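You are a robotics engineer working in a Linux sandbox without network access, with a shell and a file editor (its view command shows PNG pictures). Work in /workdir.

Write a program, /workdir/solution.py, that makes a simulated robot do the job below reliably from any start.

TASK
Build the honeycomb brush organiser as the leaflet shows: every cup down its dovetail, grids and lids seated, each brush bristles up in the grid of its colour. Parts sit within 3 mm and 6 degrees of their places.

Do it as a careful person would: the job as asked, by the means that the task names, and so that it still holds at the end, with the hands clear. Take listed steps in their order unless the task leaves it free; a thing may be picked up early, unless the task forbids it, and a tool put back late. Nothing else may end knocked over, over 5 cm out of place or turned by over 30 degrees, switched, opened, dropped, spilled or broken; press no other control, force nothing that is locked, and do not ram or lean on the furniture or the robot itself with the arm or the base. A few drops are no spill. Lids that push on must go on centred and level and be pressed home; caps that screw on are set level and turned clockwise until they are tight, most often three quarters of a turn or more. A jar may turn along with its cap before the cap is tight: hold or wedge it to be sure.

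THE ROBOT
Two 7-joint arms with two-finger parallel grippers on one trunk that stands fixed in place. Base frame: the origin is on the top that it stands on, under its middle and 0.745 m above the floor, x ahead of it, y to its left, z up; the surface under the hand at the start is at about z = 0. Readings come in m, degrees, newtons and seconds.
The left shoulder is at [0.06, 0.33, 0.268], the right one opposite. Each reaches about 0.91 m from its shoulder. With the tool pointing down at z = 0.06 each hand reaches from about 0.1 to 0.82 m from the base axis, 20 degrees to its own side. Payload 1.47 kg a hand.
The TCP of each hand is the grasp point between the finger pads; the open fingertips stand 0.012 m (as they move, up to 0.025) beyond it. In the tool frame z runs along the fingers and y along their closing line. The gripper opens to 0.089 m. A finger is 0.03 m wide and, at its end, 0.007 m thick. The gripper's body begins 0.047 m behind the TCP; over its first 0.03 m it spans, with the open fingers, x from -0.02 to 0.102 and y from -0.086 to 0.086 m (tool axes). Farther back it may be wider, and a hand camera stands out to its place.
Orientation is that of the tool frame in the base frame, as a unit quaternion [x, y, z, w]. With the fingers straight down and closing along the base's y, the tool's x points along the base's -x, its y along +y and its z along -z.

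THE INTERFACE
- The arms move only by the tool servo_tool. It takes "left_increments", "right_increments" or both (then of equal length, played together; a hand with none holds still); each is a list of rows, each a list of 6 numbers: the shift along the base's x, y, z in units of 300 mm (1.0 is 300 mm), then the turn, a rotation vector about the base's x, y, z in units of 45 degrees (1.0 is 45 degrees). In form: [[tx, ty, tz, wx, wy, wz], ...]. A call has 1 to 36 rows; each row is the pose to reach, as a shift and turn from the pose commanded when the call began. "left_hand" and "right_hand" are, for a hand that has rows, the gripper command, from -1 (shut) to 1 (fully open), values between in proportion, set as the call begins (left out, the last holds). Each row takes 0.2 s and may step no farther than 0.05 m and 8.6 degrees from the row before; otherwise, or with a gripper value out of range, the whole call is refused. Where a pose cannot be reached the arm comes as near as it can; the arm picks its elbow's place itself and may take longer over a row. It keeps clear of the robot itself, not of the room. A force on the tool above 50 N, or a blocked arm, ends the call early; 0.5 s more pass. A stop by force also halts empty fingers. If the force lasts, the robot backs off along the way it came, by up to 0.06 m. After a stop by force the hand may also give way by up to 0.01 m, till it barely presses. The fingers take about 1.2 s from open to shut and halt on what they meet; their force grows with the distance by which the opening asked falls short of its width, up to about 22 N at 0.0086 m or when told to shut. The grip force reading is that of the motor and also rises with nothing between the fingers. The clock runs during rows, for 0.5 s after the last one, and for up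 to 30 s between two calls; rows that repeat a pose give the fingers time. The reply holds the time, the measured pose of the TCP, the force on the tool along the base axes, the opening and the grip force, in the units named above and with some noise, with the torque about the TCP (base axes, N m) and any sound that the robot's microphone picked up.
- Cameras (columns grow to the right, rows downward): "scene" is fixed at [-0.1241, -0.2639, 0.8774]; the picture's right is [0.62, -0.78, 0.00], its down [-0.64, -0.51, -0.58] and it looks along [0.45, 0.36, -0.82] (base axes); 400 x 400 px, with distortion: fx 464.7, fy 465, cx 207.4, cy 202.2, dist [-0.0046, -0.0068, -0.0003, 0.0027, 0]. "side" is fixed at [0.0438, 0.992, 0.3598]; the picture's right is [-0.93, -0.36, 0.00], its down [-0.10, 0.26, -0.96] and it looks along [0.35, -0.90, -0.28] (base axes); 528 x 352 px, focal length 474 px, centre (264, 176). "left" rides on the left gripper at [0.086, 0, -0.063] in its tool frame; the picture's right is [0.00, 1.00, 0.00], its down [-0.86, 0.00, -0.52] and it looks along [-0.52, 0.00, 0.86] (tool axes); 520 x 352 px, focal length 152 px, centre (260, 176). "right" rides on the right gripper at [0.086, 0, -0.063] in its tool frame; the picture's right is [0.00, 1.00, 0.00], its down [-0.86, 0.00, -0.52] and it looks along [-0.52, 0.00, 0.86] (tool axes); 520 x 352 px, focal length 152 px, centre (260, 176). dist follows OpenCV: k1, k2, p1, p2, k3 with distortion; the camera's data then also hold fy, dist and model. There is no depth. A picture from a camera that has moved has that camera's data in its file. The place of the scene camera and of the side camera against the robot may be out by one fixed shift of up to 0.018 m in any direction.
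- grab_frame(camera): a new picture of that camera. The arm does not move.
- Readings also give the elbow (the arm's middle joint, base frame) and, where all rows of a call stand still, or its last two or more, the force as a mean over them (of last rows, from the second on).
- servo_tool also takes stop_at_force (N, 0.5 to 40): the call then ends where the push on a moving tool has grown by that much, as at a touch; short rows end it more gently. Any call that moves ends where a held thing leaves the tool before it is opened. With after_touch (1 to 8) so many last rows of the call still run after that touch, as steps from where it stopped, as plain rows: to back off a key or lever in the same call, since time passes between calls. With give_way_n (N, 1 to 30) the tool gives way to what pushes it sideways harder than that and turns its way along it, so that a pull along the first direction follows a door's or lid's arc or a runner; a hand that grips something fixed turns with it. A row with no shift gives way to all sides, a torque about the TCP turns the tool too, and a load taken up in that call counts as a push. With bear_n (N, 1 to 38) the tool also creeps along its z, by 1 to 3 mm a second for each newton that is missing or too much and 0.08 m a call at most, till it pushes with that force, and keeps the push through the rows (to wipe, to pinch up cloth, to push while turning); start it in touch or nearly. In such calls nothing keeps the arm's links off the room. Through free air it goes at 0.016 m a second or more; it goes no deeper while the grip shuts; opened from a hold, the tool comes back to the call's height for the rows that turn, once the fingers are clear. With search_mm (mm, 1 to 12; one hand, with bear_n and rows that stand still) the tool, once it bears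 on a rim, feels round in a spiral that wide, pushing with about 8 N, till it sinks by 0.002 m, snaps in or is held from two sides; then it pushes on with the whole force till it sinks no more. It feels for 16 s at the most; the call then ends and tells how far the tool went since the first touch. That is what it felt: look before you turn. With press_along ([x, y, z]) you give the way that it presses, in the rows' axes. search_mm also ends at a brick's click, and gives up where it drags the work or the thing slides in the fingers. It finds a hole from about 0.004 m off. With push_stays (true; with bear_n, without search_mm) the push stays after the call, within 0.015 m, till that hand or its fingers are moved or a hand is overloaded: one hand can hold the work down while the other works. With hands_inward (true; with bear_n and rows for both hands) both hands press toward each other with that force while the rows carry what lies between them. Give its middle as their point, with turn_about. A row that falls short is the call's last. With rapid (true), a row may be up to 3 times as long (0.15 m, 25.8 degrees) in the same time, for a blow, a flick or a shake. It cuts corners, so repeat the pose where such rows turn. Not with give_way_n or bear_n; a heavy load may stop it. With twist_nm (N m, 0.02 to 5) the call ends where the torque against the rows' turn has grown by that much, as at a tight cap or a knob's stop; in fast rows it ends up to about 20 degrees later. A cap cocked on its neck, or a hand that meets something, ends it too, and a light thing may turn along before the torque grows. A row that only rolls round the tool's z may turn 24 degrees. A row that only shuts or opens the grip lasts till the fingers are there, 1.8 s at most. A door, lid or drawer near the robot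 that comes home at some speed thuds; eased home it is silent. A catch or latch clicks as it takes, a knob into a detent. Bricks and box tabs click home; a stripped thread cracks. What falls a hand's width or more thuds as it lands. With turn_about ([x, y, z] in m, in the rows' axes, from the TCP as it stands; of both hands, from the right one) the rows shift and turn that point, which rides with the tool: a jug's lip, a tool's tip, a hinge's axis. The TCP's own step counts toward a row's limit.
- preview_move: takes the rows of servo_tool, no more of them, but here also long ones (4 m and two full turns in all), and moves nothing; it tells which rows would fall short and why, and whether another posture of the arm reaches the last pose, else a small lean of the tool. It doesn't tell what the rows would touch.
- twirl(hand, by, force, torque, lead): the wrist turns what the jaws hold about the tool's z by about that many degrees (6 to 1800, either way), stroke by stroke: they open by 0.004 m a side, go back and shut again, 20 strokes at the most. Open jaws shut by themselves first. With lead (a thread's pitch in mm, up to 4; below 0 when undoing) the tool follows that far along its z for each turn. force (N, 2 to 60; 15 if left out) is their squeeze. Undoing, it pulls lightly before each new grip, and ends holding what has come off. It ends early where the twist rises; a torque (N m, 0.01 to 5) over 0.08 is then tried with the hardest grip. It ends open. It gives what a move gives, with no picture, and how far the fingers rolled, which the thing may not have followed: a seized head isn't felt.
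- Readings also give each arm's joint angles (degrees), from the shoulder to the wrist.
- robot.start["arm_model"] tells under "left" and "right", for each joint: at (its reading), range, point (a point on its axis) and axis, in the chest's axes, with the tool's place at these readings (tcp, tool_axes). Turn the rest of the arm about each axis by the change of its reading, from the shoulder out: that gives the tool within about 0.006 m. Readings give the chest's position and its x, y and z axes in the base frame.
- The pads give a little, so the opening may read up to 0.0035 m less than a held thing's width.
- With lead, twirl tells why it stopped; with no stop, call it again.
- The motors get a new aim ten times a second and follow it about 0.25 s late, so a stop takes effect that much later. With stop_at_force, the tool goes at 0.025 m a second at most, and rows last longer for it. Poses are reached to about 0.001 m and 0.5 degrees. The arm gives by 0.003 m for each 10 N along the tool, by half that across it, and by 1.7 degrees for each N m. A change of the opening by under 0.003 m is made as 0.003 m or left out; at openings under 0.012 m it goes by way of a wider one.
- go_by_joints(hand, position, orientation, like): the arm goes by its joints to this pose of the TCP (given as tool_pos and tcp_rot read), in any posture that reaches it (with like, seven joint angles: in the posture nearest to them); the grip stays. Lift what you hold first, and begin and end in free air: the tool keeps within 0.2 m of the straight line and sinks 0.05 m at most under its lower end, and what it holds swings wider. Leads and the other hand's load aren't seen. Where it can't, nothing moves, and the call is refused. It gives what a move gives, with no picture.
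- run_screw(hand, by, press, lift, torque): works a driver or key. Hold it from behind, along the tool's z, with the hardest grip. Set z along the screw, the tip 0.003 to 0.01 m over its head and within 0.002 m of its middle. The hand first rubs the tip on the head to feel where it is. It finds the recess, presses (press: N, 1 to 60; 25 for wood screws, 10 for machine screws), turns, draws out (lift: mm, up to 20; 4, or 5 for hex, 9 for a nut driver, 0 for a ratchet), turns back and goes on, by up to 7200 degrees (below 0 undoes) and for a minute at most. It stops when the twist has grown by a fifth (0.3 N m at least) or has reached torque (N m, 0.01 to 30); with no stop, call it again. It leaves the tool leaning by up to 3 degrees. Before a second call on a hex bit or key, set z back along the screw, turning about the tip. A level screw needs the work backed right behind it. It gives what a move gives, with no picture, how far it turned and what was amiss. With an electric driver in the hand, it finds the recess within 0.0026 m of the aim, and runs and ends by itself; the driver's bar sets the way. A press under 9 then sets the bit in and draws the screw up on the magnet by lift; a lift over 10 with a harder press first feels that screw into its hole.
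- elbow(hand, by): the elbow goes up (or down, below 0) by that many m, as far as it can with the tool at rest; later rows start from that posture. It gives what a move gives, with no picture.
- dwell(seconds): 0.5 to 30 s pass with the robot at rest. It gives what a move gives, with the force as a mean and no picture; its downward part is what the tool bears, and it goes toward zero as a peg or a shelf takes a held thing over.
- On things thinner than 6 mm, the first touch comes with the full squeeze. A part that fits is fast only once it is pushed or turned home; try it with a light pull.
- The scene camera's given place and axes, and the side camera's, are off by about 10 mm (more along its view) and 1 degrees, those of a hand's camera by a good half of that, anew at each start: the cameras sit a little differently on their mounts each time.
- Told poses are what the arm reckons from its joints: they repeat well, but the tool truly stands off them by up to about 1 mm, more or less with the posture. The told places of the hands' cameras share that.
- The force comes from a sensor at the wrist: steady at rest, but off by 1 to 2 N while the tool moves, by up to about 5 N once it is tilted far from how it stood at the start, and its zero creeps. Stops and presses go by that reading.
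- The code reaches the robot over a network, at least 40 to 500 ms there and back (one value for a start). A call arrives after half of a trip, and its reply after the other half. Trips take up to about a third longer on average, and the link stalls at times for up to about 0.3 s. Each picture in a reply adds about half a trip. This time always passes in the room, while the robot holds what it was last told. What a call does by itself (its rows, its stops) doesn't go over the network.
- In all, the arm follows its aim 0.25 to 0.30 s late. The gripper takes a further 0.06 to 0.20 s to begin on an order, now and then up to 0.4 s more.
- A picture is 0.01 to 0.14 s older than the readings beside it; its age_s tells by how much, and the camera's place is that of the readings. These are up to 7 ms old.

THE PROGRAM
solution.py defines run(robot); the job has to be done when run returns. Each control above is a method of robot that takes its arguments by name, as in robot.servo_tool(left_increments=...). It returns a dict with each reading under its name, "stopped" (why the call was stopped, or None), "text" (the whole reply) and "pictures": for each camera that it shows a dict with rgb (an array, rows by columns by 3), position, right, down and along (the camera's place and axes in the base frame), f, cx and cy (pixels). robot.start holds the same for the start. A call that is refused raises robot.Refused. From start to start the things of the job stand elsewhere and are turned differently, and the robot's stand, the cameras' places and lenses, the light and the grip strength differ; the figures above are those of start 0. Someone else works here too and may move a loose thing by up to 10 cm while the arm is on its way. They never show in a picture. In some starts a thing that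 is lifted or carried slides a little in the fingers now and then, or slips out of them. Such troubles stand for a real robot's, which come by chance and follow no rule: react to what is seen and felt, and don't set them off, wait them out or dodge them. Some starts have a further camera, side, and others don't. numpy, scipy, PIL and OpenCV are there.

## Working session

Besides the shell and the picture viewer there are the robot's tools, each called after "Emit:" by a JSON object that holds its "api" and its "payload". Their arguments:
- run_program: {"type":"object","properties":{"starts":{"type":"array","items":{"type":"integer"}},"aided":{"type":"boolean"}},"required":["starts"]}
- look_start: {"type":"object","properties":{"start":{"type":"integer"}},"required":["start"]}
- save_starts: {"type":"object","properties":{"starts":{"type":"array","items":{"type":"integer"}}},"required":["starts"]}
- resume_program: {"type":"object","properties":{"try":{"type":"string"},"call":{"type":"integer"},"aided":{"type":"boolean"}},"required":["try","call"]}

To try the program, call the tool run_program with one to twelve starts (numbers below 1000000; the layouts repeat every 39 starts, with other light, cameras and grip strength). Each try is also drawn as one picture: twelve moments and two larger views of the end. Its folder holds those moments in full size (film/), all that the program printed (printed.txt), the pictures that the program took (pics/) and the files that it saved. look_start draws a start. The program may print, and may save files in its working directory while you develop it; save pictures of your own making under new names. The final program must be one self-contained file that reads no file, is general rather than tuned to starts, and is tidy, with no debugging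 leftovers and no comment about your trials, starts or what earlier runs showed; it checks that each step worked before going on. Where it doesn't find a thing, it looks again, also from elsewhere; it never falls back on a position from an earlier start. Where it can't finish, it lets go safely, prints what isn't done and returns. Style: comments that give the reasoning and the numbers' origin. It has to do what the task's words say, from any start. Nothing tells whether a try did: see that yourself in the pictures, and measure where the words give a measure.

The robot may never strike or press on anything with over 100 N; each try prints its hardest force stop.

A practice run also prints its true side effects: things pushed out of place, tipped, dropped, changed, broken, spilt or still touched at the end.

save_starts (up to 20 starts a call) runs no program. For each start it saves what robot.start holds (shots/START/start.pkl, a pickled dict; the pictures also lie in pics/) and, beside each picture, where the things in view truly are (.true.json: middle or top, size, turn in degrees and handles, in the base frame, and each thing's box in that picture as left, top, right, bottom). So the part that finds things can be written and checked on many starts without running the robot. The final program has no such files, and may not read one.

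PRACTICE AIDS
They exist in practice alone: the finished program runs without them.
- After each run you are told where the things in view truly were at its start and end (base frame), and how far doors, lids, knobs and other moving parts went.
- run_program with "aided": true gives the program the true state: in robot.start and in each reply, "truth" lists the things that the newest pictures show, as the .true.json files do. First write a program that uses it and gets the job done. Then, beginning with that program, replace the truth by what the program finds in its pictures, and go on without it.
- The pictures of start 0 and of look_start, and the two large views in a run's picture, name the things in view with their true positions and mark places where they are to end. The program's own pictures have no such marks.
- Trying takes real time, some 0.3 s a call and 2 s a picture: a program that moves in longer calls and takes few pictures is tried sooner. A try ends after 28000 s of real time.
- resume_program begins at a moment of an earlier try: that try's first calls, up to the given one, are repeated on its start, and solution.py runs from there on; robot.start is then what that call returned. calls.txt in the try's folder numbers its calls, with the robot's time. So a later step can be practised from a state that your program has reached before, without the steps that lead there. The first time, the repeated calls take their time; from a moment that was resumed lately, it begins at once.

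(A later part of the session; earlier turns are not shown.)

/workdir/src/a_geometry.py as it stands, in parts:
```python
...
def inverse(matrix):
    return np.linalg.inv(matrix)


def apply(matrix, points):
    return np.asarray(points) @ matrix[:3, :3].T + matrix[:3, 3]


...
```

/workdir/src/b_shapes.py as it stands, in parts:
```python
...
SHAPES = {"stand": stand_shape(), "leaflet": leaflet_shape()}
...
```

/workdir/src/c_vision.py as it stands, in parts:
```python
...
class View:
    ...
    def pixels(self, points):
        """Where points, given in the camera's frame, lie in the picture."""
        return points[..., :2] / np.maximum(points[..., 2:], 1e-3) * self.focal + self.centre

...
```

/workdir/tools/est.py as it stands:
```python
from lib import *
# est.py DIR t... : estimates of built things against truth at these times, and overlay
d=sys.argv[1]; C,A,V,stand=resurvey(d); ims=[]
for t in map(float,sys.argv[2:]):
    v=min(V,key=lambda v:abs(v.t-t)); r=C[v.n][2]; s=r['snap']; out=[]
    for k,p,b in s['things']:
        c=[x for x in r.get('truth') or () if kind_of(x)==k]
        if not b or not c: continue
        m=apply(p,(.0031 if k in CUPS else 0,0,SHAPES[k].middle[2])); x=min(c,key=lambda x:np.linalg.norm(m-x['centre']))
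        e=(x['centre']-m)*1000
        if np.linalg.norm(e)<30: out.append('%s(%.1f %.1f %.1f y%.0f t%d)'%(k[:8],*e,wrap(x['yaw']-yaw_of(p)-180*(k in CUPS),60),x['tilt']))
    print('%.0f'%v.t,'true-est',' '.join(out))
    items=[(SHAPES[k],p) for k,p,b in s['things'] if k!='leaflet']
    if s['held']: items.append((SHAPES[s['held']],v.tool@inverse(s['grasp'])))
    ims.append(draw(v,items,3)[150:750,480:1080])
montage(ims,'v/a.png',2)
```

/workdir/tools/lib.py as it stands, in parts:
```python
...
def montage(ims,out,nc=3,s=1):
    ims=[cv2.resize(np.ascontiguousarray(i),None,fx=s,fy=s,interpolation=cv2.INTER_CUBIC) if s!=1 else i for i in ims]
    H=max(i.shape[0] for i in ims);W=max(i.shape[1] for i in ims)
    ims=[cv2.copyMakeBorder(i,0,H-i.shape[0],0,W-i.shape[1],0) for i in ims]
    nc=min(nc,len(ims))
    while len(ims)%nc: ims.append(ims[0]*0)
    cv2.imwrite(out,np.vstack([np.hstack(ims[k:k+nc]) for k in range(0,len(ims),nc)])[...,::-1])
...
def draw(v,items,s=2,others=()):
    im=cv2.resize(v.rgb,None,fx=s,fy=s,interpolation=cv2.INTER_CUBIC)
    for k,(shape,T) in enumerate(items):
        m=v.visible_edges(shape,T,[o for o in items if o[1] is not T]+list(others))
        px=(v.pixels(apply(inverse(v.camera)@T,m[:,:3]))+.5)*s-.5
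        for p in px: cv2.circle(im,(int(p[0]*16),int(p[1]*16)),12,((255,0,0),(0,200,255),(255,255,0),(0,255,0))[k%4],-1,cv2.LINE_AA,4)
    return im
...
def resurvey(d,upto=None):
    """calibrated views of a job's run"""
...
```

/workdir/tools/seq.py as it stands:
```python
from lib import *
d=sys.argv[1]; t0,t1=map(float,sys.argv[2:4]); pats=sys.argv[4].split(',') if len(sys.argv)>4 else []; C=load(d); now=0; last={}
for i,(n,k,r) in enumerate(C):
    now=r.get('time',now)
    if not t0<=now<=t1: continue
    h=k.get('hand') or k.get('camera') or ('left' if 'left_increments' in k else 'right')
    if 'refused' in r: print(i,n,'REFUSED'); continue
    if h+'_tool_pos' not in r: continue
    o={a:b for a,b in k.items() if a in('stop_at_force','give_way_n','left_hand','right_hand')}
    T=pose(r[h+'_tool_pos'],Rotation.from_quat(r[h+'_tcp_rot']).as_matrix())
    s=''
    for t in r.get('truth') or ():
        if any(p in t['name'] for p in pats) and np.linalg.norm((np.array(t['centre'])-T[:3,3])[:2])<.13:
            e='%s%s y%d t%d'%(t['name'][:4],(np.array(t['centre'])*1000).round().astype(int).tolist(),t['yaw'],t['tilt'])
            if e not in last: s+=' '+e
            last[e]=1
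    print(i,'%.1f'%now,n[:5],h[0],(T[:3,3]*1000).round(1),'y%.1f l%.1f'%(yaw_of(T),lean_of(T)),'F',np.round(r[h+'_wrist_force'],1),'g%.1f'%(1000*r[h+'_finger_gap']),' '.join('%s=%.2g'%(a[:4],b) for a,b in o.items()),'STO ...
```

```bash
cd /workdir && sed -n '/^332 PICK/,/^371 world/p' runs/024_start10/printed.txt | cut -c1-200 | head -24; ./py tools/seq.py runs/024_start10 278 356 tall | cut -c1-200; ./py tools/est.py runs/024_start10 338 343 | cut -c1-200; cat src/d_arm.py | sed -n 1,170p
```

```text
332 PICK tall (0.396 0.249 0.025 y-52 t90) left grasp (-0.013 -0.007 0.046 y-150 t90) cost 1.3 0.4 0.1  to (0.274 0.253 0.026 y-60 t90)
332 travel left (0.436 0.295 0.167 y-172 t150) [-9, -12, 0, 143, 37, 56, 155] 1
347 sight tall 0.74 50 like 1.00 d(0.2 -0.3 0.0|-0.6 0.1 -0.2)
347 rail [[0, -8, -15, -20, -30, -29], [-16, -30, -30, -30, -23, -21]]
350 sight tall 0.82 46 like 1.00 d(0.1 0.3 0.6|-0.3 0.3 0.1)
350 rail [[0, -8, -16, -26, -30, -30], [-16, -30, -30, -30, -25, -21]]
354 down d(-0.2 4.0 6.8|-0.0 -0.1 -0.4) [ 0.  -0.2  0.9]
Setback: the tall or something beside it stopped the fingers.
359 travel left (0.442 0.252 0.180 y-47 t175) [13, -9, 0, 134, -3, 59, 148] 1
361 travel left (0.442 0.252 0.180 y-127 t175) [14, -13, 0, 140, -6, 52, 71] 1
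364 travel left (0.442 0.252 0.180 y153 t175) [11, -15, 0, 142, 2, 48, -17] 1
368 travel left (0.442 0.252 0.180 y73 t175) [9, -11, 0, 137, 6, 55, -101] 1
371 world stand(0.213 0.106 0.000 y-72 t0); leaflet(0.511 0.116 0.001 y7 t30); black brush(0.365 -0.166 0.011 y27 t0); black brush(0.366 -0.256 0.010 y-14 t0); black brush(0.410 -0.209 0.010 y25 t1); 
134 278.3 go_by l [424.4 231.4 180.1] y-97.4 l5.0 F [0.6 0.1 0.1] g56.4    tall[442, 252, 24] y98 t90
136 292.0 go_by l [372.1 186.9 172.2] y108.6 l42.6 F [-0.5 -0.4  0.2] g56.4   
137 293.8 servo l [372.2 186.7 172.2] y108.8 l42.7 F [-0.4 -0.4  0.2] g64.5 left=0.46  
139 296.8 go_by l [424.6 234.3 179.7] y18.5 l5.0 F [0.3 0.  0.3] g64.5   
141 300.1 go_by l [424.1 234.7 179.7] y101.4 l4.9 F [ 0.  -0.3  0.2] g64.5   
143 303.7 go_by l [423.8 234.6 179.6] y171.8 l4.8 F [ 0.3 -0.6  0.3] g64.5   
145 307.4 go_by l [423.9 234.3 180.1] y-101.4 l4.9 F [0.5 0.  0.6] g64.5   
147 317.0 go_by l [503.3 319.3 161.4] y-132.2 l15.3 F [-0.2 -0.2  0.3] g64.5   
149 320.9 go_by l [365.4 301.4 161.2] y-32.1 l14.9 F [ 0.5 -0.2  0.4] g64.5   
151 323.4 go_by l [442.4 252.2 179.1] y-70.2 l5.2 F [ 0.5 -0.2  0.2] g64.5   
153 327.1 go_by l [442.2 252.7 179.7] y-169.4 l5.0 F [ 0.1 -0.7  0.1] g64.5   
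155 331.5 go_by l [442.2 252.4 179.4] y73.2 l5.0 F [ 0.2 -0.2  0.2] g64.5   
157 345.6 go_by l [436.2 294.8 166.4] y-171.5 l29.8 F [0.5 0.  0.2] g64.5   
158 346.7 servo l [436.4 294.5 166.4] y-171.5 l29.8 F [0.4 0.3 0.5] g64.5 left=0.46  
161 349.9 servo l [436.  294.9  94.5] y-173.8 l30.1 F [-0.2 -0.1 -0.3] g64.5   
163 354.4 servo l [440.7 266.1  44.5] y-174.3 l30.5 F [ 0.  -0.2  0.9] g64.5 stop=5 STOP 
332 true-est stand(0.6 -0.3 -5.5 y-0 t0) tall(0.6 0.1 0.0 y0 t0)
347 true-est stand(0.6 -0.3 -5.5 y-0 t0) tall(0.6 0.1 0.0 y0 t0)


# ----------------------------------------------------------------------------
# The arms.
# ----------------------------------------------------------------------------
class Setback(Exception):
    """A step did not work; the job looks again and tries anew."""


class Unreachable(Setback):
    """The arm cannot get there in the posture chosen."""


def hand_pose(place, camera_side, pitch=0.0):
    """The tool pointing down, its camera toward the heading camera_side; pitch lifts the camera's side."""
    return pose(place, rotation((0, 0, camera_side)) @ rotation((180, 0, 0)) @ rotation((0, pitch, 0)))


def between(a, b, share):
    return pose(a[:3, 3] + (b[:3, 3] - a[:3, 3]) * share,
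                rotation(rotvec_of(b[:3, :3] @ a[:3, :3].T) * share) @ a[:3, :3])


class Arm:
    def __init__(self, robot, name):
        self.robot, self.name = robot, name
        model = robot.start["arm_model"][name]
        chest = pose(robot.start["chest position"], np.array(robot.start["chest axes"]).T)
        self.zero, self.limits = np.array(model["at"]), np.array(model["range"])
        self.points = apply(chest, model["point"])
        self.axes = np.array([unit(chest[:3, :3] @ axis) for axis in model["axis"]])
        self.home = chest @ pose(model["tcp"], Rotation.from_matrix(np.array(model["tool_axes"]).T).as_matrix())
        self.shoulder = self.points[0]
        self.camera_error = np.eye(4)
        self.held = self.grasp = None
        self.take(robot.start)
        self.aim = self.tool

    def take(self, reply):
        self.tool = pose(reply[self.name + "_tool_pos"], Rotation.from_quat(reply[self.name + "_tcp_rot"]).as_matrix())
        self.joints = np.array(reply[self.name + "_joint angles"], float)
        self.gap = reply[self.name + "_finger_gap"]
        self.force = np.array(reply[self.name + "_wrist_force"])
        return reply["stopped"]

    # Kinematics, used to choose postures and to foresee where the links pass.
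    def forward(self, joints):
        """The tool's pose, and a point on each joint's axis with that axis."""
        turn, offset, points, axes = np.eye(3), np.zeros(3), [], []
        for point, axis, angle in zip(self.points, self.axes, joints - self.zero):
            points.append(turn @ point + offset)
            axes.append(turn @ axis)
            turn = turn @ rotation(axis * angle)
            offset = points[-1] - turn @ point
        return pose(offset, turn) @ self.home, np.array(points), np.array(axes)

    def links(self, joints):
        """The tool's pose, and points along the middle of foot and upper arm, and of forearm and wrist."""
        tool, points, axes = self.forward(joints)
        forearm = points[4] + axes[4] * (axes[4] @ (points[3] - points[4]))
        return (tool, np.vstack([np.linspace(self.shoulder * (1, 1, 0), self.shoulder, 8), np.linspace(*points[1:3], 8)]),
                np.vstack([points[3], np.linspace(forearm, points[4], 8), tool[:3, 3] - np.outer((0.2, 0.25), tool[:3, 2])]))

    def solve(self, goal, joints):
        """Joint angles near the given ones that reach goal, with the third (the elbow's swing) kept."""
        joints, free = np.array(joints, float), [0, 1, 3, 4, 5, 6]
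        for _ in range(25):
            tool, points, axes = self.forward(joints)
            turn = cv2.Rodrigues(goal[:3, :3] @ tool[:3, :3].T)[0].ravel()
            error = np.concatenate([goal[:3, 3] - tool[:3, 3], 0.2 * turn])     # a radian counts as 0.2 m
            if np.linalg.norm(error) < 3e-4:
                return joints
            jacobian = np.vstack([np.cross(axes, tool[:3, 3] - points).T, 0.2 * axes.T])[:, free]
            step = np.degrees(jacobian.T @ np.linalg.solve(jacobian @ jacobian.T + 1e-5 * np.eye(6), error))
            joints[free] += step * min(1, 30 / np.abs(step).max())
        return None

    def allows(self, joints):
        return (joints is not None and np.all(joints > self.limits[:, 0] + 4) and np.all(joints < self.limits[:, 1] - 4)
                and joints[3] > 35)     # the elbow well short of straight

    @property
    def turned_over(self):
        return self.joints[5] < 0

    def postures(self, goal, over=False):
        """Postures that reach goal, elbow up first, then swung aside. With the wrist turned over,
        the arm reaches closest to its own foot."""
        wrist = goal[:3, 3] - 0.247 * goal[:3, 2] - self.shoulder
        if np.linalg.norm(wrist) > 0.72:
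            return
        sense, out = np.sign(self.axes[0, 2]), bearing(wrist)
        roll = -sense * (bearing(turn_onto(goal[:3, 2], -UP) @ goal[:3, 0]) - out)
        for swing in (45, -45, 20, -20) if over else (0, 25, -25, 55, -55):
            joints = self.solve(goal, [sense * out, -20, swing, 130, 180 * over, 70 - 140 * over, roll + 180 * over])
            if joints is not None and self.allows(wrap(joints)) and wrap(joints[5]) * (1 - 2 * over) > 12:
                yield wrap(joints)

    # Motion.
    def rows(self, poses):
        return [[*((p[:3, 3] - self.aim[:3, 3]) / 0.3), *(rotvec_of(p[:3, :3] @ self.aim[:3, :3].T) / 45)]
                for p in poses]

    def servo(self, poses, **options):
        try:
            stopped = self.take(self.robot.servo_tool(**{self.name + "_increments": self.rows(poses)}, **options))
        except self.robot.Refused as refusal:
            raise Setback("the %s hand's move was refused: %s" % (self.name, refusal))
        # After a stop, or short of its aim, the robot counts the next rows from about where the tool is.
        distance, angle = gap_between(self.tool, poses[-1])
        self.aim = self.tool if stopped or distance > 0.002 or angle > 1.5 else poses[-1]
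        return stopped

    def line(self, goal, speed):
        distance, angle = gap_between(self.aim, goal)
        count = int(np.clip(np.ceil(max(distance / (0.2 * speed), angle / 7)), 1, 35))
        return [between(self.aim, goal, k / count) for k in range(1, count + 1)]

    def glide(self, goal, speed=0.15):
        """Go straight through free air and come to rest."""
        for _ in range(3):
            if self.servo(self.line(goal, speed) + [goal]):
                raise Setback("the %s hand was stopped on its way" % self.name)
            if self.aim is goal:
                return
        raise Unreachable("the %s hand falls short of its goal" % self.name)

    def settle(self, goal):
        """Go to a goal close by, and make good what the tool rests off it."""
        for _ in range(2):
            if gap_between(self.tool, goal)[0] > 0.0004:
                self.aim = self.tool
                self.glide(goal, 0.03)

    def probe(self, goal, force, speed=0.025, **options):
        """Go straight until the push has grown by force. Gives the distance left to go."""
        start = self.aim
        if self.servo(self.line(goal, speed), stop_at_force=force, **options) and not options:
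            # After a touch the next rows count from the line, as far along as the tool got.
            way = goal[:3, 3] - start[:3, 3]
            self.aim = between(start, goal, (self.tool[:3, 3] - start[:3, 3]) @ way / (way @ way))
        return gap_between(self.tool, goal)[0]

    def can_follow(self, poses):
        return "would fall short" not in self.robot.preview_move(**{self.name + "_increments": self.rows(poses)})["text"]

    def swing(self, goal, joints, splits=2):
        """Go by the joints into a chosen posture; if the robot finds no way, in two halves."""
        try:
            reply = self.robot.go_by_joints(hand=self.name, position=goal[:3, 3].tolist(), like=joints.tolist(),
                                            orientation=Rotation.from_matrix(goal[:3, :3]).as_quat().tolist())
        except self.robot.Refused as refusal:
            if not splits:
                raise Unreachable("the %s arm cannot swing there: %s" % (self.name, refusal))
            halfway = (self.joints + joints) / 2
            self.swing(self.forward(halfway)[0], halfway, splits - 1)
            return self.swing(goal, joints, splits - 1)
        stopped = self.take(reply)
        self.aim = self.tool if stopped or gap_between(self.tool, goal)[0] > 0.003 else goal
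        if stopped:
            raise Setback("the %s arm was stopped in its swing" % self.name)

    def set_gap(self, width):
        self.servo([self.aim], **{self.name + "_hand": float(np.clip(2 * width / FULL_OPENING - 1, -1, 1))})

    def look(self):
        # The tool rests up to 1 mm off its aim. Counting the next rows from where it is cancels that.
        self.aim = self.tool
        return View(self.robot.grab_frame(camera=self.name)["pictures"][self.name], self)
```

```bash
cd /workdir && ./py - <<'EOF'
from lib import *
d='runs/024_start10'; C,A,V,stand=resurvey(d); ims=[]
for t in (317,321,347,350,361,364):
    v=min(V,key=lambda v:abs(v.t-t)); s=C[v.n][2]['snap']
    items=[(SHAPES[k],p) for k,p,b in s['things'] if k=='tall']
    im=draw(v,items,3); c=(v.pixels(apply(inverse(v.camera),np.array([[.442,.252,.024]])))[0]*3).astype(int)
    im0=cv2.resize(v.rgb,None,fx=3,fy=3,interpolation=cv2.INTER_CUBIC)
    x0,y0=np.clip(c[0]-220,0,1560-440),np.clip(c[1]-180,0,1056-360)
    ims.append(im[y0:y0+360,x0:x0+440])
montage(ims,'v/a.png',3)
for k,p,b in s['things']:
    if k=='tall': print(p.round(3))
print([t for t in C[163][2]['truth'] if 'tall' in t['name']])
print(C[163][2]['text'][:900])
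EOF
sed -n 1,60p src/b_shapes.py | grep -n "RAIL\|FLAT\|CUP_" | head -20
```

```text
[[-0.977 -0.212  0.     0.265]
 [ 0.212 -0.977  0.     0.095]
 [ 0.     0.     1.     0.012]
 [ 0.     0.     0.     1.   ]]
[{'name': 'tall hexagon cup', 'centre': [0.263, 0.096, 0.058], 'size': [0.057, 0.059, 0.092], 'yaw': -12.0, 'tilt': 0, 'foot_top_z': [0.012, 0.104]}, {'name': 'tall hexagon cup', 'centre': [0.442, 0.252, 0.024], 'size': [0.057, 0.059, 0.092], 'yaw': 98.0, 'tilt': 90, 'foot_top_z': [-0.016, 0.064]}]
time: 354.4
left_tool_pos: [0.4407, 0.2661, 0.0445]
left_tcp_rot: [-0.061, 0.963, -0.263, 0.013]
left_wrist_force: [0.0, -0.2, 0.9]
left_wrist_torque: [0.05, -0.01, 0.01]
left_finger_gap: 0.0645
left_gripper_force: 0.0
left_joint angles: [-5.3, 7.4, 3.4, 145.3, 54.2, 38.0, 138.7]
left_elbow: [0.15, 0.3351, 0.552]
right_tool_pos: [0.2061, -0.7772, 0.2996]
right_tcp_rot: [0.81, -0.586, -0.002, 0.0]
right_wrist_force: [-0.3, 0.0, 0.1]
right_wrist_torque: [0.0, -0.07, 0.0]
right_finger_gap: 0.0888
right_gripper_force: 0.0
right_joint angles: [-63.2, -1.5, -8.6, 106.8, -0.3, 75.0, 0.1]
right_elbow: [0.073, -0.3731, 0.562]
left joints allow a turn about the tool's z of: [310.0, -30.0]
chest position: [-0.0003, -0.0, 0.2679]
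chest axes: [[1.0, 0.0, 0.0], [0.0, 1.0, 0.0], [0.0, 0.0, 1.0]]
stopped in row 14 (left hand): the force on the tool changed by as much as was asked; the commanded pose now
7:FLAT = 0.0255           # half the width across flats of cup, lid, grid and hub
9:CUP_HEIGHT = {"tall": 0.092, "medium": 0.070, "low": 0.048}
10:CUP_FLOOR = 0.003
23:CUPS, COVERS, BRUSHES = tuple(CUP_HEIGHT), tuple(KNOB_RADIUS), tuple(HEAD_RADIUS)
```

View /workdir/v/a.png

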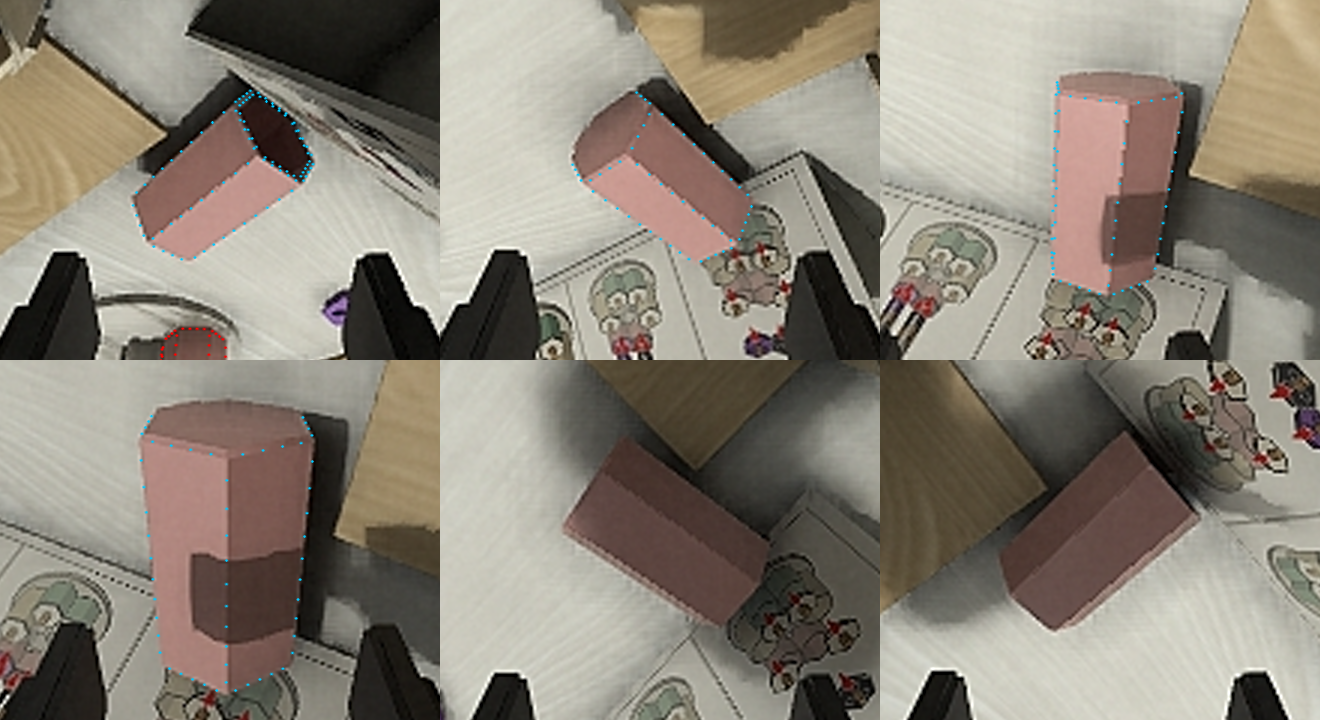

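```bash
cd /workdir && grep -n "something is in the way" runs/024_start17/printed.txt | head -3; sed -n '/^358 put down/,/^431 put down/p' runs/024_start17/printed.txt | grep -v "travel\|hub\|world" | cut -c1-170 | head -30; ./py tools/seq.py runs/024_start17 385 420 medium,low,tall | cut -c1-190 | head -30
```

```text
187:Setback: something is in the way of the medium.
195:Setback: something is in the way of the medium.
203:Setback: something is in the way of the medium.
358 put down medium (0.383 0.145 0.026 y150 t90)
364   free 0.45 > 0.49 80 d(0.6 1.2 -1.1|0.4 1.1 -0.5)
364 held medium d(0.0 1.5 -0.2|0.1 0.7 -0.7) TRUE(-0.8 3.4 0.8 t89/88.7)
374 sight medium 0.80 71 like 1.00 d(-0.6 -1.0 -0.5|-0.7 -0.2 -0.2)
374 rail [[0, -12, -28, -30, -16, -3], [-21, -22, -30, -30, -30, -30]]
376 ends (0.383 0.144 0.032 y149 t91) [[0, -15, -30, -30, -17, -4], [-30, -30, -30, -30, -30, -30]]
378 ends (0.383 0.144 0.032 y149 t91) [[0, -16, -30, -30, -16, -4], [-30, -30, -30, -30, -30, -30]]
386 more rail [[0, -26, -30, -30, -16, -9], [-28, -30, -30, -30, -30, -30]]
386 PICK medium (0.383 0.144 0.032 y149 t91) left grasp (-0.014 0.008 0.064 y150 t45) cost 1.1 0.0 0.1  to (0.254 0.033 0.026 y117 t0)
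393 sight medium 0.81 56 like 0.38 d(-0.7 0.6 1.2|-0.4 1.1 -0.2)
393 rail [[0, -27, -30, -30, -17, -9], [-28, -30, -30, -29, -30, -30]]
395 sight medium 0.84 70 like 1.00 d(-0.3 -0.2 -0.3|0.2 1.3 0.3)
395 rail [[0, -28, -30, -30, -18, -9], [-28, -30, -29, -30, -30, -30]]
399 down d(-0.2 0.8 0.2|-0.3 -0.3 0.1) [-0.5  0.  -1.3]
401 grip 0.0516 [-0.4 -0.1 -1.1]
407   free 0.65 > 0.65 32 d(-0.2 1.0 0.5|0.1 -0.7 0.3)
407 held medium d(-0.6 1.2 0.8|0.1 -0.8 0.3) TRUE(1.1 -3.4 0.0 t1/0.9)
409   free 0.58 > 0.59 32 d(-0.0 0.9 1.7|-0.1 3.1 0.3)
409 held medium d(1.2 1.1 -0.0|0.2 0.2 0.3) TRUE(-0.7 -2.9 0.6 t0/0.9)
Setback: something is in the way of the medium.
414   free 0.56 > 0.62 32 d(-1.1 0.9 2.0|-0.2 0.8 0.4)
414 held medium d(0.9 1.3 0.3|0.0 -0.2 0.4) TRUE(-0.5 -3.8 0.7 t2/0.4)
415   free 0.66 > 0.65 32 d(0.9 1.2 0.4|0.1 -0.3 0.4)
415 held medium d(0.6 1.3 0.5|0.2 -0.4 0.3) TRUE(-0.4 -3.6 0.7 t2/0.5)
Setback: something is in the way of the medium.
420   free 0.57 > 0.62 32 d(-1.2 0.8 2.2|-0.3 0.6 0.4)
420 held medium d(0.5 1.3 0.6|-0.1 -0.5 0.4) TRUE(-0.1 -3.1 -0.2 t1/0.3)
421   free 0.61 > 0.62 32 d(0.6 1.0 0.6|-0.1 -0.0 0.3)
421 held medium d(0.5 1.3 0.6|-0.0 -0.4 0.3) TRUE(0.4 -3.0 0.2 t1/0.2)
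Setback: something is in the way of the medium.
230 386.5 go_by l [379.8 178.2 179.6] y-86.2 l4.9 F [-0.3 -0.1 -1. ] g57.2    medi[382, 179, 29] y89 t90
232 392.3 go_by l [410.6 248.7 169.6] y25.8 l52.6 F [-0.8  0.1 -1.3] g57.2   
233 393.1 servo l [410.3 248.7 169.8] y25.8 l52.6 F [-0.6  0.1 -1.3] g57.2 left=0.33  
236 395.3 servo l [411.5 249.9  79.8] y23.9 l53.3 F [-0.6  0.  -1.2] g57.2   
238 399.3 servo l [389.7 209.7  45.6] y22.9 l54.0 F [-0.5  0.  -1.3] g57.2 stop=5  
239 401.1 servo l [389.8 209.8  45.7] y22.1 l53.9 F [-0.4 -0.1 -1.1] g51.6 left=-1   medi[381, 179, 29] y117 t90
240 403.3 servo l [389.4 209.7 170.1] y22.1 l53.9 F [-0.5  0.2 -1.7] g51.6    medi[381, 179, 153] y114 t90
241 405.2 go_by l [316.7 109.8 229.7] y-102.9 l31.3 F [ 0.  -0.1 -1.5] g51.6    tall[280, 78, 58] y-3 t0 tall[258, 122, 58] y56 t0 medi[300, 104, 198] y-104 t49 medi[208, 125, 47] y117 t0
242 407.2 go_by l [253.7  17.  194.5] y86.0 l45.0 F [-0.2 -0.3 -1.2] g51.6    medi[257, 36, 164] y-125 t1
245 408.8 servo l [256.5  13.1 176.8] y87.0 l44.2 F [-0.1 -0.6 -1.1] g51.6    medi[259, 32, 146] y-125 t0
247 410.6 servo l [256.8  13.1 168.6] y86.8 l44.5 F [-0.3 -0.5 -1.2] g51.6 stop=5 STOP  medi[260, 32, 138] y-124 t1
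248 411.4 servo l [256.8  12.9 168.8] y86.8 l44.5 F [-0.3 -0.5 -1.1] g51.6 left=-1  
249 412.6 servo l [256.8  12.8 196.2] y86.4 l44.5 F [-0.1 -0.5 -1.1] g51.6    medi[260, 32, 165] y-125 t1
250 413.5 go_by l [254.7  18.7 195.8] y86.0 l45.2 F [-0.2 -0.4 -1.1] g51.6    medi[258, 38, 165] y-125 t2
253 415.1 servo l [256.8  12.6 176.8] y86.0 l44.9 F [-0.2 -0.3 -1. ] g51.6    medi[260, 32, 146] y-124 t2
255 416.8 servo l [256.3  12.4 167.9] y85.7 l44.8 F [-0.1 -0.4 -0.4] g51.6 stop=5 STOP  medi[259, 32, 137] y-125 t2
256 417.7 servo l [256.4  12.5 168.2] y86.6 l44.5 F [ 0.2 -0.3  0.2] g51.6 left=-1   medi[259, 32, 137] y-124 t1
257 418.9 servo l [256.   12.9 195.8] y86.6 l44.6 F [ 0.  -0.5 -1.3] g51.6    medi[259, 32, 165] y-125 t1
258 419.8 go_by l [254.1  17.9 195.6] y86.6 l44.6 F [-0.3 -0.5 -1.1] g51.6    medi[257, 37, 165] y-125 t1
```

```bash
cd /workdir && sed -n '/^INDUCED lid 0.95/,/^648 put down/p' runs/024_start17/printed.txt | grep -v "travel\|hub\|world" | cut -c1-170 | head -24; grep -n "def colour_share" -A22 src/*.py | cut -d- -f3- | head -40; grep -n "COLOURS\|def is_colour\|\"white\"" src/*.py | head; sed -n 1,30p src/b_shapes.py
```

```text
INDUCED lid 0.95 (0.181 0.078 0.174 y-49 t180)
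Setback: the fingers have closed further.
The part has slipped out of the fingers.
588 PICK lid (0.235 -0.186 0.008 y33 t1) left grasp (0.000 -0.000 0.039 y-90 t0) cost 0.0 0.0 0.6  to (0.178 0.086 0.051 y-4 t0)
606 sight lid 0.84 38 like 0.69 d(0.8 0.2 0.8|1.4 -0.1 -0.3)
609 sight lid 0.77 49 like 0.08 d(0.2 -1.0 0.2|1.7 -0.1 -0.1)
612 down d(-0.1 -0.8 0.1|0.3 0.0 -0.2) [-0.9 -0.3 -0.6]
614 grip 0.0148 [-0.8 -0.2 -0.5]
619   free 0.69 > 0.69 33 d(0.0 -0.3 -0.7|-0.1 -0.0 -0.4)
619 held lid d(-0.3 -0.4 -0.2|0.0 -0.3 -0.5) TRUE(-1.5 1.8 1.6 t2/0.4)
619 base 0.40 64 d(0.2 -3.1 0.0|-0.0 0.0 -0.8) TRUE(-1.9 0.9 0.0 t0/0.0)
621   free 0.64 > 0.66 38 d(-3.4 1.1 3.2|0.0 0.1 -0.5)
621 held lid d(-0.1 -0.1 -0.3|-0.1 0.4 -0.9) TRUE(-1.2 1.8 0.5 t3/0.8)
621 base 0.43 49 d(-0.6 1.8 -0.0|0.0 -0.0 0.1) TRUE(-0.3 -0.0 0.0 t0/0.0)
Setback: something is in the way of the lid.
625   free 0.61 > 0.62 33 d(0.5 0.2 -0.7|-0.3 9.5 0.9)
625 held lid d(-0.4 -0.1 -0.3|-0.1 -0.2 -0.6) TRUE(-0.8 1.1 1.5 t2/0.5)
625 base 0.41 63 d(0.4 -2.2 0.0|-0.0 0.0 0.1) TRUE(-1.9 -0.2 0.0 t0/0.0)
627   free 0.58 > 0.65 37 d(0.3 -0.0 -1.3|0.1 0.8 -1.0)
627 held lid d(-0.3 0.1 -0.1|-0.1 0.2 -0.8) TRUE(-0.8 1.0 1.2 t2/0.2)
627 base 0.49 48 d(-0.4 1.3 -0.0|0.0 -0.0 -0.3) TRUE(-0.9 -0.8 0.0 t0/0.0)
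Setback: something is in the way of the lid.
632   free 0.54 > 0.62 32 d(-4.4 0.7 4.5|-0.1 -8.8 -0.5)
632 held lid d(-0.6 0.6 -0.2|-0.3 -0.2 1.4) TRUE(-1.0 0.2 1.3 t2/0.3)
src/e_finding.py:113:def colour_share(views, points, colour):
    """How much of points (places by points by 3) has the colour, over the views that show them."""
    agree, total = 0.0, 0.05
    for view in views:
        votes, near = view.colour_votes(points, colour), view.nearness(points[:, 0])
        agree, total = agree + (votes > 0).mean(axis=1) * near, total + (votes != 0).mean(axis=1) * near
    return agree / total


def likeness(kind, place, views, others):
    """How well the worst of a part's colours shows where it should; 1 if none of it is in sight."""
    shares = []
    for colour, points in SHAPES[kind].paint.items():
        points = apply(place, points)
        votes = np.concatenate([view.colour_votes(points, colour)[view.shows(points, others)] for view in views])
        shares.append(((votes > 0).sum() + 0.5) / ((votes != 0).sum() + 0.5))
    return min(shares)


def fitting_shape(kind):
    """Loose cups are fitted without their rail, whose side is judged afterwards."""
    return PLAIN_CUPS.get(kind, SHAPES[kind])

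src/b_shapes.py:21:COLOUR = {"tall": "pink", "medium": "tan", "low": "green", "lid": "white", "black grid": "dark grey",
src/c_vision.py:12:           "white": (ANY, (0, 0.1), (-0.85, 2)), "dark grey": (ANY, (0, 0.2), (-4, -0.35)),
src/e_finding.py:75:            and view.colour_votes(point, "white")][:most]
src/f_world.py:148:        self.bare = places[colour_share(views, places[:, None], "white") > 0.7]


# ----------------------------------------------------------------------------
# Shapes. The sizes are the kit's, measured on its parts. Every part has its
# origin in the middle of its foot and z upward; a cup has its rail on +x.
# ----------------------------------------------------------------------------
FLAT = 0.0255           # half the width across flats of cup, lid, grid and hub
MOUTH = 0.023           # the same inside a cup
CUP_HEIGHT = {"tall": 0.092, "medium": 0.070, "low": 0.048}
CUP_FLOOR = 0.003
PLATE_TOP, HUB_TOP = 0.012, 0.072
SEAT_RADIUS = 0.0529    # hub axis to cup axis, in the middle of the dovetail's 1.3 mm of play
PLUG, LID_TOP, KNOB_TOP = 0.009, 0.012, 0.027
KNOB_RADIUS = {"lid": 0.0075, "black grid": 0.006, "purple grid": 0.006}
HOLE_RING, HOLE_RADIUS = 0.0131, 0.0063
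HOLE_ANGLES = (30, 150, 270)
BRUSH_LENGTH = 0.160
HANDLE, FERRULE_WIDTH = 0.0046, 0.010     # the handle's radius; what the jaws read on the ferrule
HEAD_RADIUS = {"black brush": 0.0055, "purple brush": 0.008}
BOARD_TOP, RACK_TOP = 0.008, 0.050
COLOUR = {"tall": "pink", "medium": "tan", "low": "green", "lid": "white", "black grid": "dark grey",
          "purple grid": "purple", "black brush": "black", "purple brush": "purple"}
CUPS, COVERS, BRUSHES = tuple(CUP_HEIGHT), tuple(KNOB_RADIUS), tuple(HEAD_RADIUS)


def polygon(radius, corners, first=0.0):
    return np.array([heading(first + 360 * k / corners)[:2] for k in range(corners)]) * radius


def hexagon(flat):
```

```bash
cd /workdir && sed -n '/^INDUCED lid 0.95/,/^INDUCED black grid/p' runs/024_start17/printed.txt | grep -v "travel\|hub\|  free\|held lid\|base \|sight\|down d\|grip\|entry\|lower" | sed -E 's/world.*(lid\([^)]*\); lid\([^)]*\); lid\([^)]*\)[^m]*missing)/world \1/' | cut -c1-260 | head -40; ./py tools/seq.py runs/024_start17 570 600 lid | cut -c1-220 | head -12; sed -n 1,112p src/e_finding.py
```

```text
INDUCED lid 0.95 (0.181 0.078 0.174 y-49 t180)
Setback: the fingers have closed further.
The part has slipped out of the fingers.
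588 world stand(0.231 0.081 0.000 y-64 t0); leaflet(0.519 0.075 0.002 y2 t30); black brush(0.350 -0.173 0.008 y-1 t1); black brush(0.355 -0.261 0.009 y-1 t1); black brush(0.395 -0.215 0.008 y14 t0); purple brush(0.396 -0.260 0.008 y0 t1); purple brush(0.352 -0
588 PICK lid (0.235 -0.186 0.008 y33 t1) left grasp (0.000 -0.000 0.039 y-90 t0) cost 0.0 0.0 0.6  to (0.178 0.086 0.051 y-4 t0)
Setback: something is in the way of the lid.
Setback: something is in the way of the lid.
634 slid
635 slid
Setback: something is in the way of the lid.
642 whole 0.54 284 d(0.2 -0.5 -0.0|0.0 0.0 0.0)
644 whole 0.58 260 d(-0.1 -0.5 -0.0|0.0 0.0 -0.0)
Setback: something is in the way of the lid.
648 put down lid (0.410 0.090 0.000 y-45 t0)
662 PICK lid (0.412 0.089 0.000 y-44 t1) left grasp (-0.000 0.000 0.039 y90 t0) cost 0.0 0.0 0.5  to (0.178 0.086 0.051 y-65 t0)
Setback: something is in the way of the lid.
689 slid
Setback: something is in the way of the lid.
Setback: something is in the way of the lid.
719 seated? lid 0.70 48 d(-0.9 -1.3 1.5|0.2 0.2 1.0) home 0.65 d(0.2 -1.2 0.0|0.0 -0.0 0.2)
719 PICK lid (0.300 -0.243 0.009 y32 t1) left grasp (-0.003 0.006 0.042 y120 t15) cost 0.5 0.0 0.5  to (0.203 0.036 0.051 y-122 t0)
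756 seated? lid 0.79 42 d(-0.4 0.4 0.8|0.3 -1.1 -0.2) home 0.77 d(-0.7 0.4 0.0|0.0 -0.0 -0.1)
756 PICK purple grid (0.301 -0.133 0.007 y33 t2) left grasp (0.000 0.000 0.039 y-30 t0) cost 0.0 0.0 0.3  to (0.282 0.077 0.095 y57 t0)
770 held purple grid d(-0.3 1.5 -0.0|-0.3 -0.2 -0.4) TRUE(-0.1 -0.1 -0.3 t1/0.1)
770 whole 0.69 210 d(0.5 0.2 0.0|0.0 -0.0 0.0)
772 held purple grid d(0.3 0.8 -0.4|-0.3 -0.5 -1.9) TRUE(-0.6 0.5 0.0 t1/0.4)
772 whole 0.70 198 d(0.3 0.2 0.0|0.0 -0.0 0.0)
773 held purple grid d(-0.3 1.6 -0.1|-0.3 -0.2 0.2) TRUE(0.2 0.3 -1.1 t0/0.5)
773 whole 0.70 198 d(0.4 0.1 0.0|0.0 -0.0 0.0)
774 held purple grid d(-0.4 1.5 0.1|-0.2 -0.3 -0.8) TRUE(0.4 -0.1 -1.1 t0/0.4)
774 whole 0.70 198 d(0.3 0.0 0.0|0.0 -0.0 -0.0)
786 whole 0.72 221 d(0.6 0.1 0.0|0.0 -0.0 0.0)
786 seated? purple grid 0.77 69 d(1.2 1.2 0.7|0.2 -0.2 0.0) home 0.76 d(0.8 1.0 0.0|0.0 0.0 0.2)
786 PICK black grid (0.367 -0.105 0.007 y32 t2) left grasp (0.006 -0.000 0.042 y180 t15) cost 0.5 0.0 0.3  to (0.260 0.125 0.095 y56 t0)
INDUCED black grid 0.69 (0.308 0.068 0.228 y46 t166)
374 570.6 servo l [ 231.2 -106.3   47.7] y-57.2 l1.4 F [-0.4  0.  -0.8] g14.8 left=-1   hexa[232, -106, 22] y-87 t0 hexa[236, -186, 22] y-88 t0
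375 573.4 servo l [ 230.6 -106.7  232. ] y-57.2 l1.4 F [-0.5  0.  -1.1] g14.8    hexa[231, -106, 206] y-87 t0
376 575.1 go_by l [181.2  78.5 174.3] y126.9 l0.3 F [-1.   0.  -0.8] g14.8    hexa[181, 79, 148] y-66 t1
377 576.3 servo l [181.6  77.6 174.4] y126.9 l0.3 F [-0.7 -0.1 -0.8] g26.8 left=-0.4   hexa[182, 78, 75] y-68 t4
378 577.5 servo l [181.6  77.6 174.3] y126.9 l0.3 F [-0.7 -0.1 -0.8] g0.0 left=-1  
379 578.4 go_by l [178.2  86.  169.3] y126.9 l0.3 F [-0.6 -0.2 -0.9] g0.0   
381 579.3 servo l [178.2  86.  169.1] y180.0 l0.1 F [-0.6 -0.1 -1. ] g0.0 left=-1  
382 581.1 go_by l [178.8  85.8 180. ] y48.2 l4.8 F [-0.9 -0.1 -1. ] g0.0   
384 582.6 go_by l [177.9  86.  180.2] y78.6 l4.9 F [-0.8 -0.2 -0.9] g0.0   
386 585.3 go_by l [177.5  86.1 180. ] y157.9 l4.8 F [-0.6 -0.1 -0.9] g0.0   
388 587.9 go_by l [178.2  85.7 180.1] y-122.1 l5.0 F [-0.5  0.1 -0.9] g0.0   


# ----------------------------------------------------------------------------
# Finding the stand, and on it the true place of a hand's camera.
# ----------------------------------------------------------------------------
STAND = SHAPES["stand"]
HUB_MARKS = STAND.marks[STAND.marks[:, 2] > HUB_TOP - 1e-4]
SIXTH_TURNS = [rotation((0, 0, yaw)) for yaw in range(0, 60, 10)]
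# The support of a true fit lies between 0.45 and 0.9. That of a false one is about 0.25, and up to 0.5 as a search's best.
REFUTED, PLAUSIBLE, FOUND = 0.35, 0.4, 0.55


def like_turn(place, model, period=60):
    """Of a symmetric thing's equal poses, the one turned most like the model."""
    turn = bearing(place[:3, :3].T @ model[:3, 0])
    return place @ spin(z=turn - wrap(turn, period))


def find_stand(views, middle, radius, others=(), slack=(8, 8, 8, 1, 1, 8)):
    """The stand within radius of middle, or None. By default it may seem sunk or aslant, as it
    does to a camera that is not yet calibrated."""
    places = lattice((-radius, -radius, 0), (radius, radius, 0), 0.0025) + (*middle[:2], 0)
    scores, turns = search(lambda view, turn: HUB_MARKS, SIXTH_TURNS, places, views, 1.0)
    fits = [refine(STAND, pose(places[k], SIXTH_TURNS[turns[k]]), views, others, slack, WIDE + NARROW)
            for k in peaks(scores, places, 0.015, 2 + int(radius / 0.02))]
    return max((fit for fit in fits if fit.support > FOUND and fit.seen > 30), key=lambda fit: fit.support, default=None)


def find_moved(shape, place, views, others):
    """The stand with what is built on it, within 0.12 m and 60 degrees of place; or None."""
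    places = lattice((-0.12, -0.12, 0), (0.12, 0.12, 0), 0.003) + place[:3, 3]
    turns = [rotation((0, 0, yaw)) @ place[:3, :3] for yaw in range(-60, 61, 5)]
    marks = shape.edges(UP)
    marks = marks[(marks[:, 2] > 0.05) & (np.abs(marks[:, 5]) < 0.1) & ~shape.hides(UP, marks[:, :3])]     # the rims
    scores, best = search(lambda view, turn: marks[::len(marks) // 200 + 1], turns, places, views, 1.0)
    fits = [refine(shape, pose(places[k], turns[best[k]]), views, others, ON_TABLE) for k in peaks(scores, places, 0.015, 6)]
    return max((fit for fit in fits if fit.support > FOUND - 0.1), key=lambda fit: fit.support, default=None)


def calibrate(arm, sightings, stand, stand_slack):
    """Find how the camera sits on its mount from (view, the stand's pose by that view alone).

    Gives the fit of the stand, which may shift and turn on the table by about stand_slack.
    """
    slack = np.array([6, 6, 12, 0.7, 0.7, 0.7, stand_slack, stand_slack, stand_slack])   # the mounts' stated scatter
    corners = np.array([(*corner, z) for corner in hexagon(FLAT)[::2] for z in (PLATE_TOP, HUB_TOP)])
    seen = [apply(inverse(view.camera) @ like_turn(place, stand), corners) for view, place in sightings]
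    views = [view for view, _ in sightings]

    def moved(x):
        return stand @ nudge((x[6], x[7], 0, 0, 0, x[8]))

    def misfit(x):
        gaps = [apply(view.told @ nudge(x), points) - apply(moved(x), corners) for view, points in zip(views, seen)]
        return np.concatenate([np.ravel(gaps) / 0.002, x / slack])

    # First make the single sightings agree, which brings the edges within reach; then fit the edges.
    rough = optimize.least_squares(misfit, np.zeros(9), loss="soft_l1").x
    for spans in (WIDE, NARROW):
        arm.camera_error = nudge(rough)
        terms = [(view, view.visible_edges(STAND, moved(rough)),
                  lambda x, told=view.told: inverse(told @ nudge(rough + x)) @ moved(rough + x)) for view in views]
        rough = rough + adjust(terms, slack, spans)
    arm.camera_error = nudge(rough)
    return judge(STAND, moved(rough), views)


# ----------------------------------------------------------------------------
# Finding the other things.
# ----------------------------------------------------------------------------
def nearest(views, point, most, within=0.42):
    """The views that have point in the picture from close by."""
    ranked = sorted(views, key=lambda view: -view.nearness(point))
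    return [view for view in ranked if np.linalg.norm(view.camera[:3, 3] - point) < within
            and view.colour_votes(point, "white")][:most]


def find_leaflet(views):
    """The leaflet leans back by 30 degrees on an easel, somewhere along the back of the table."""
    shape, places = SHAPES["leaflet"], lattice((0.42, 0.0, 0), (0.6, 0.44, 0), 0.004)
    turns = [rotation((0, 0, yaw)) @ rotation((0, 30, 0)) for yaw in range(-14, 15, 2)]
    scores, best = search(lambda view, turn: shape.marks[::2], turns, places, views)
    k = scores.argmax()
    fit = refine(shape, pose(places[k], turns[best[k]]), views, slack=(3, 3, 1, 0.3, 0.5, 1), pivot=np.eye(4))
    return fit if fit.support > 0.35 else None      # its thin lines bear less than a body's edges


def attitudes(tilts, step, rolls):
    """Turns that tilt a thing's axis by each of tilts, toward all sides, step degrees apart."""
    return [rotation((0, 0, side)) @ rotation((0, tilt, 0)) @ rotation((0, 0, roll)) for tilt in tilts
            for side in np.linspace(0, 360, max(1, round(360 * np.sin(np.radians(tilt)) / step)), endpoint=False)
            for roll in rolls]


def ways_to_rest(kind, fallen):
    """How a cup or cover may lie: the height of a point on its axis, the heights above the table at
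    which that point may be, the part's turns, and colours that have to show near that point."""
    paint = SHAPES[kind].paint
    standing = attitudes((0, 14), 14, range(0, 60, 10))     # one foot on the board's edge tilts a part
    if kind in CUPS:
        height = CUP_HEIGHT[kind]
        if fallen:
            ball = UP * height / 2 + 0.015 * np.vstack([np.eye(3), -np.eye(3)])
            turns = attitudes((30, 45, 60, 75, 90), 10, (0, 30))
            return height / 2, np.arange(0.026, 0.058, 0.004), turns, {COLOUR[kind]: ball}
        return height, height + np.array([0.001, BOARD_TOP - 0.001, PLATE_TOP]), standing, paint
    if fallen:
        turns = attitudes((0, 15, 30, 50, 70, 90), 16, range(0, 60, 15))
        return LID_TOP, np.arange(0.012, 0.125, 0.004), turns, {"warm": [UP * 0.019], COLOUR[kind]: 0.4 * paint[COLOUR[kind]]}
    return LID_TOP, np.arange(0.012, 0.025, 0.004), standing, paint
```

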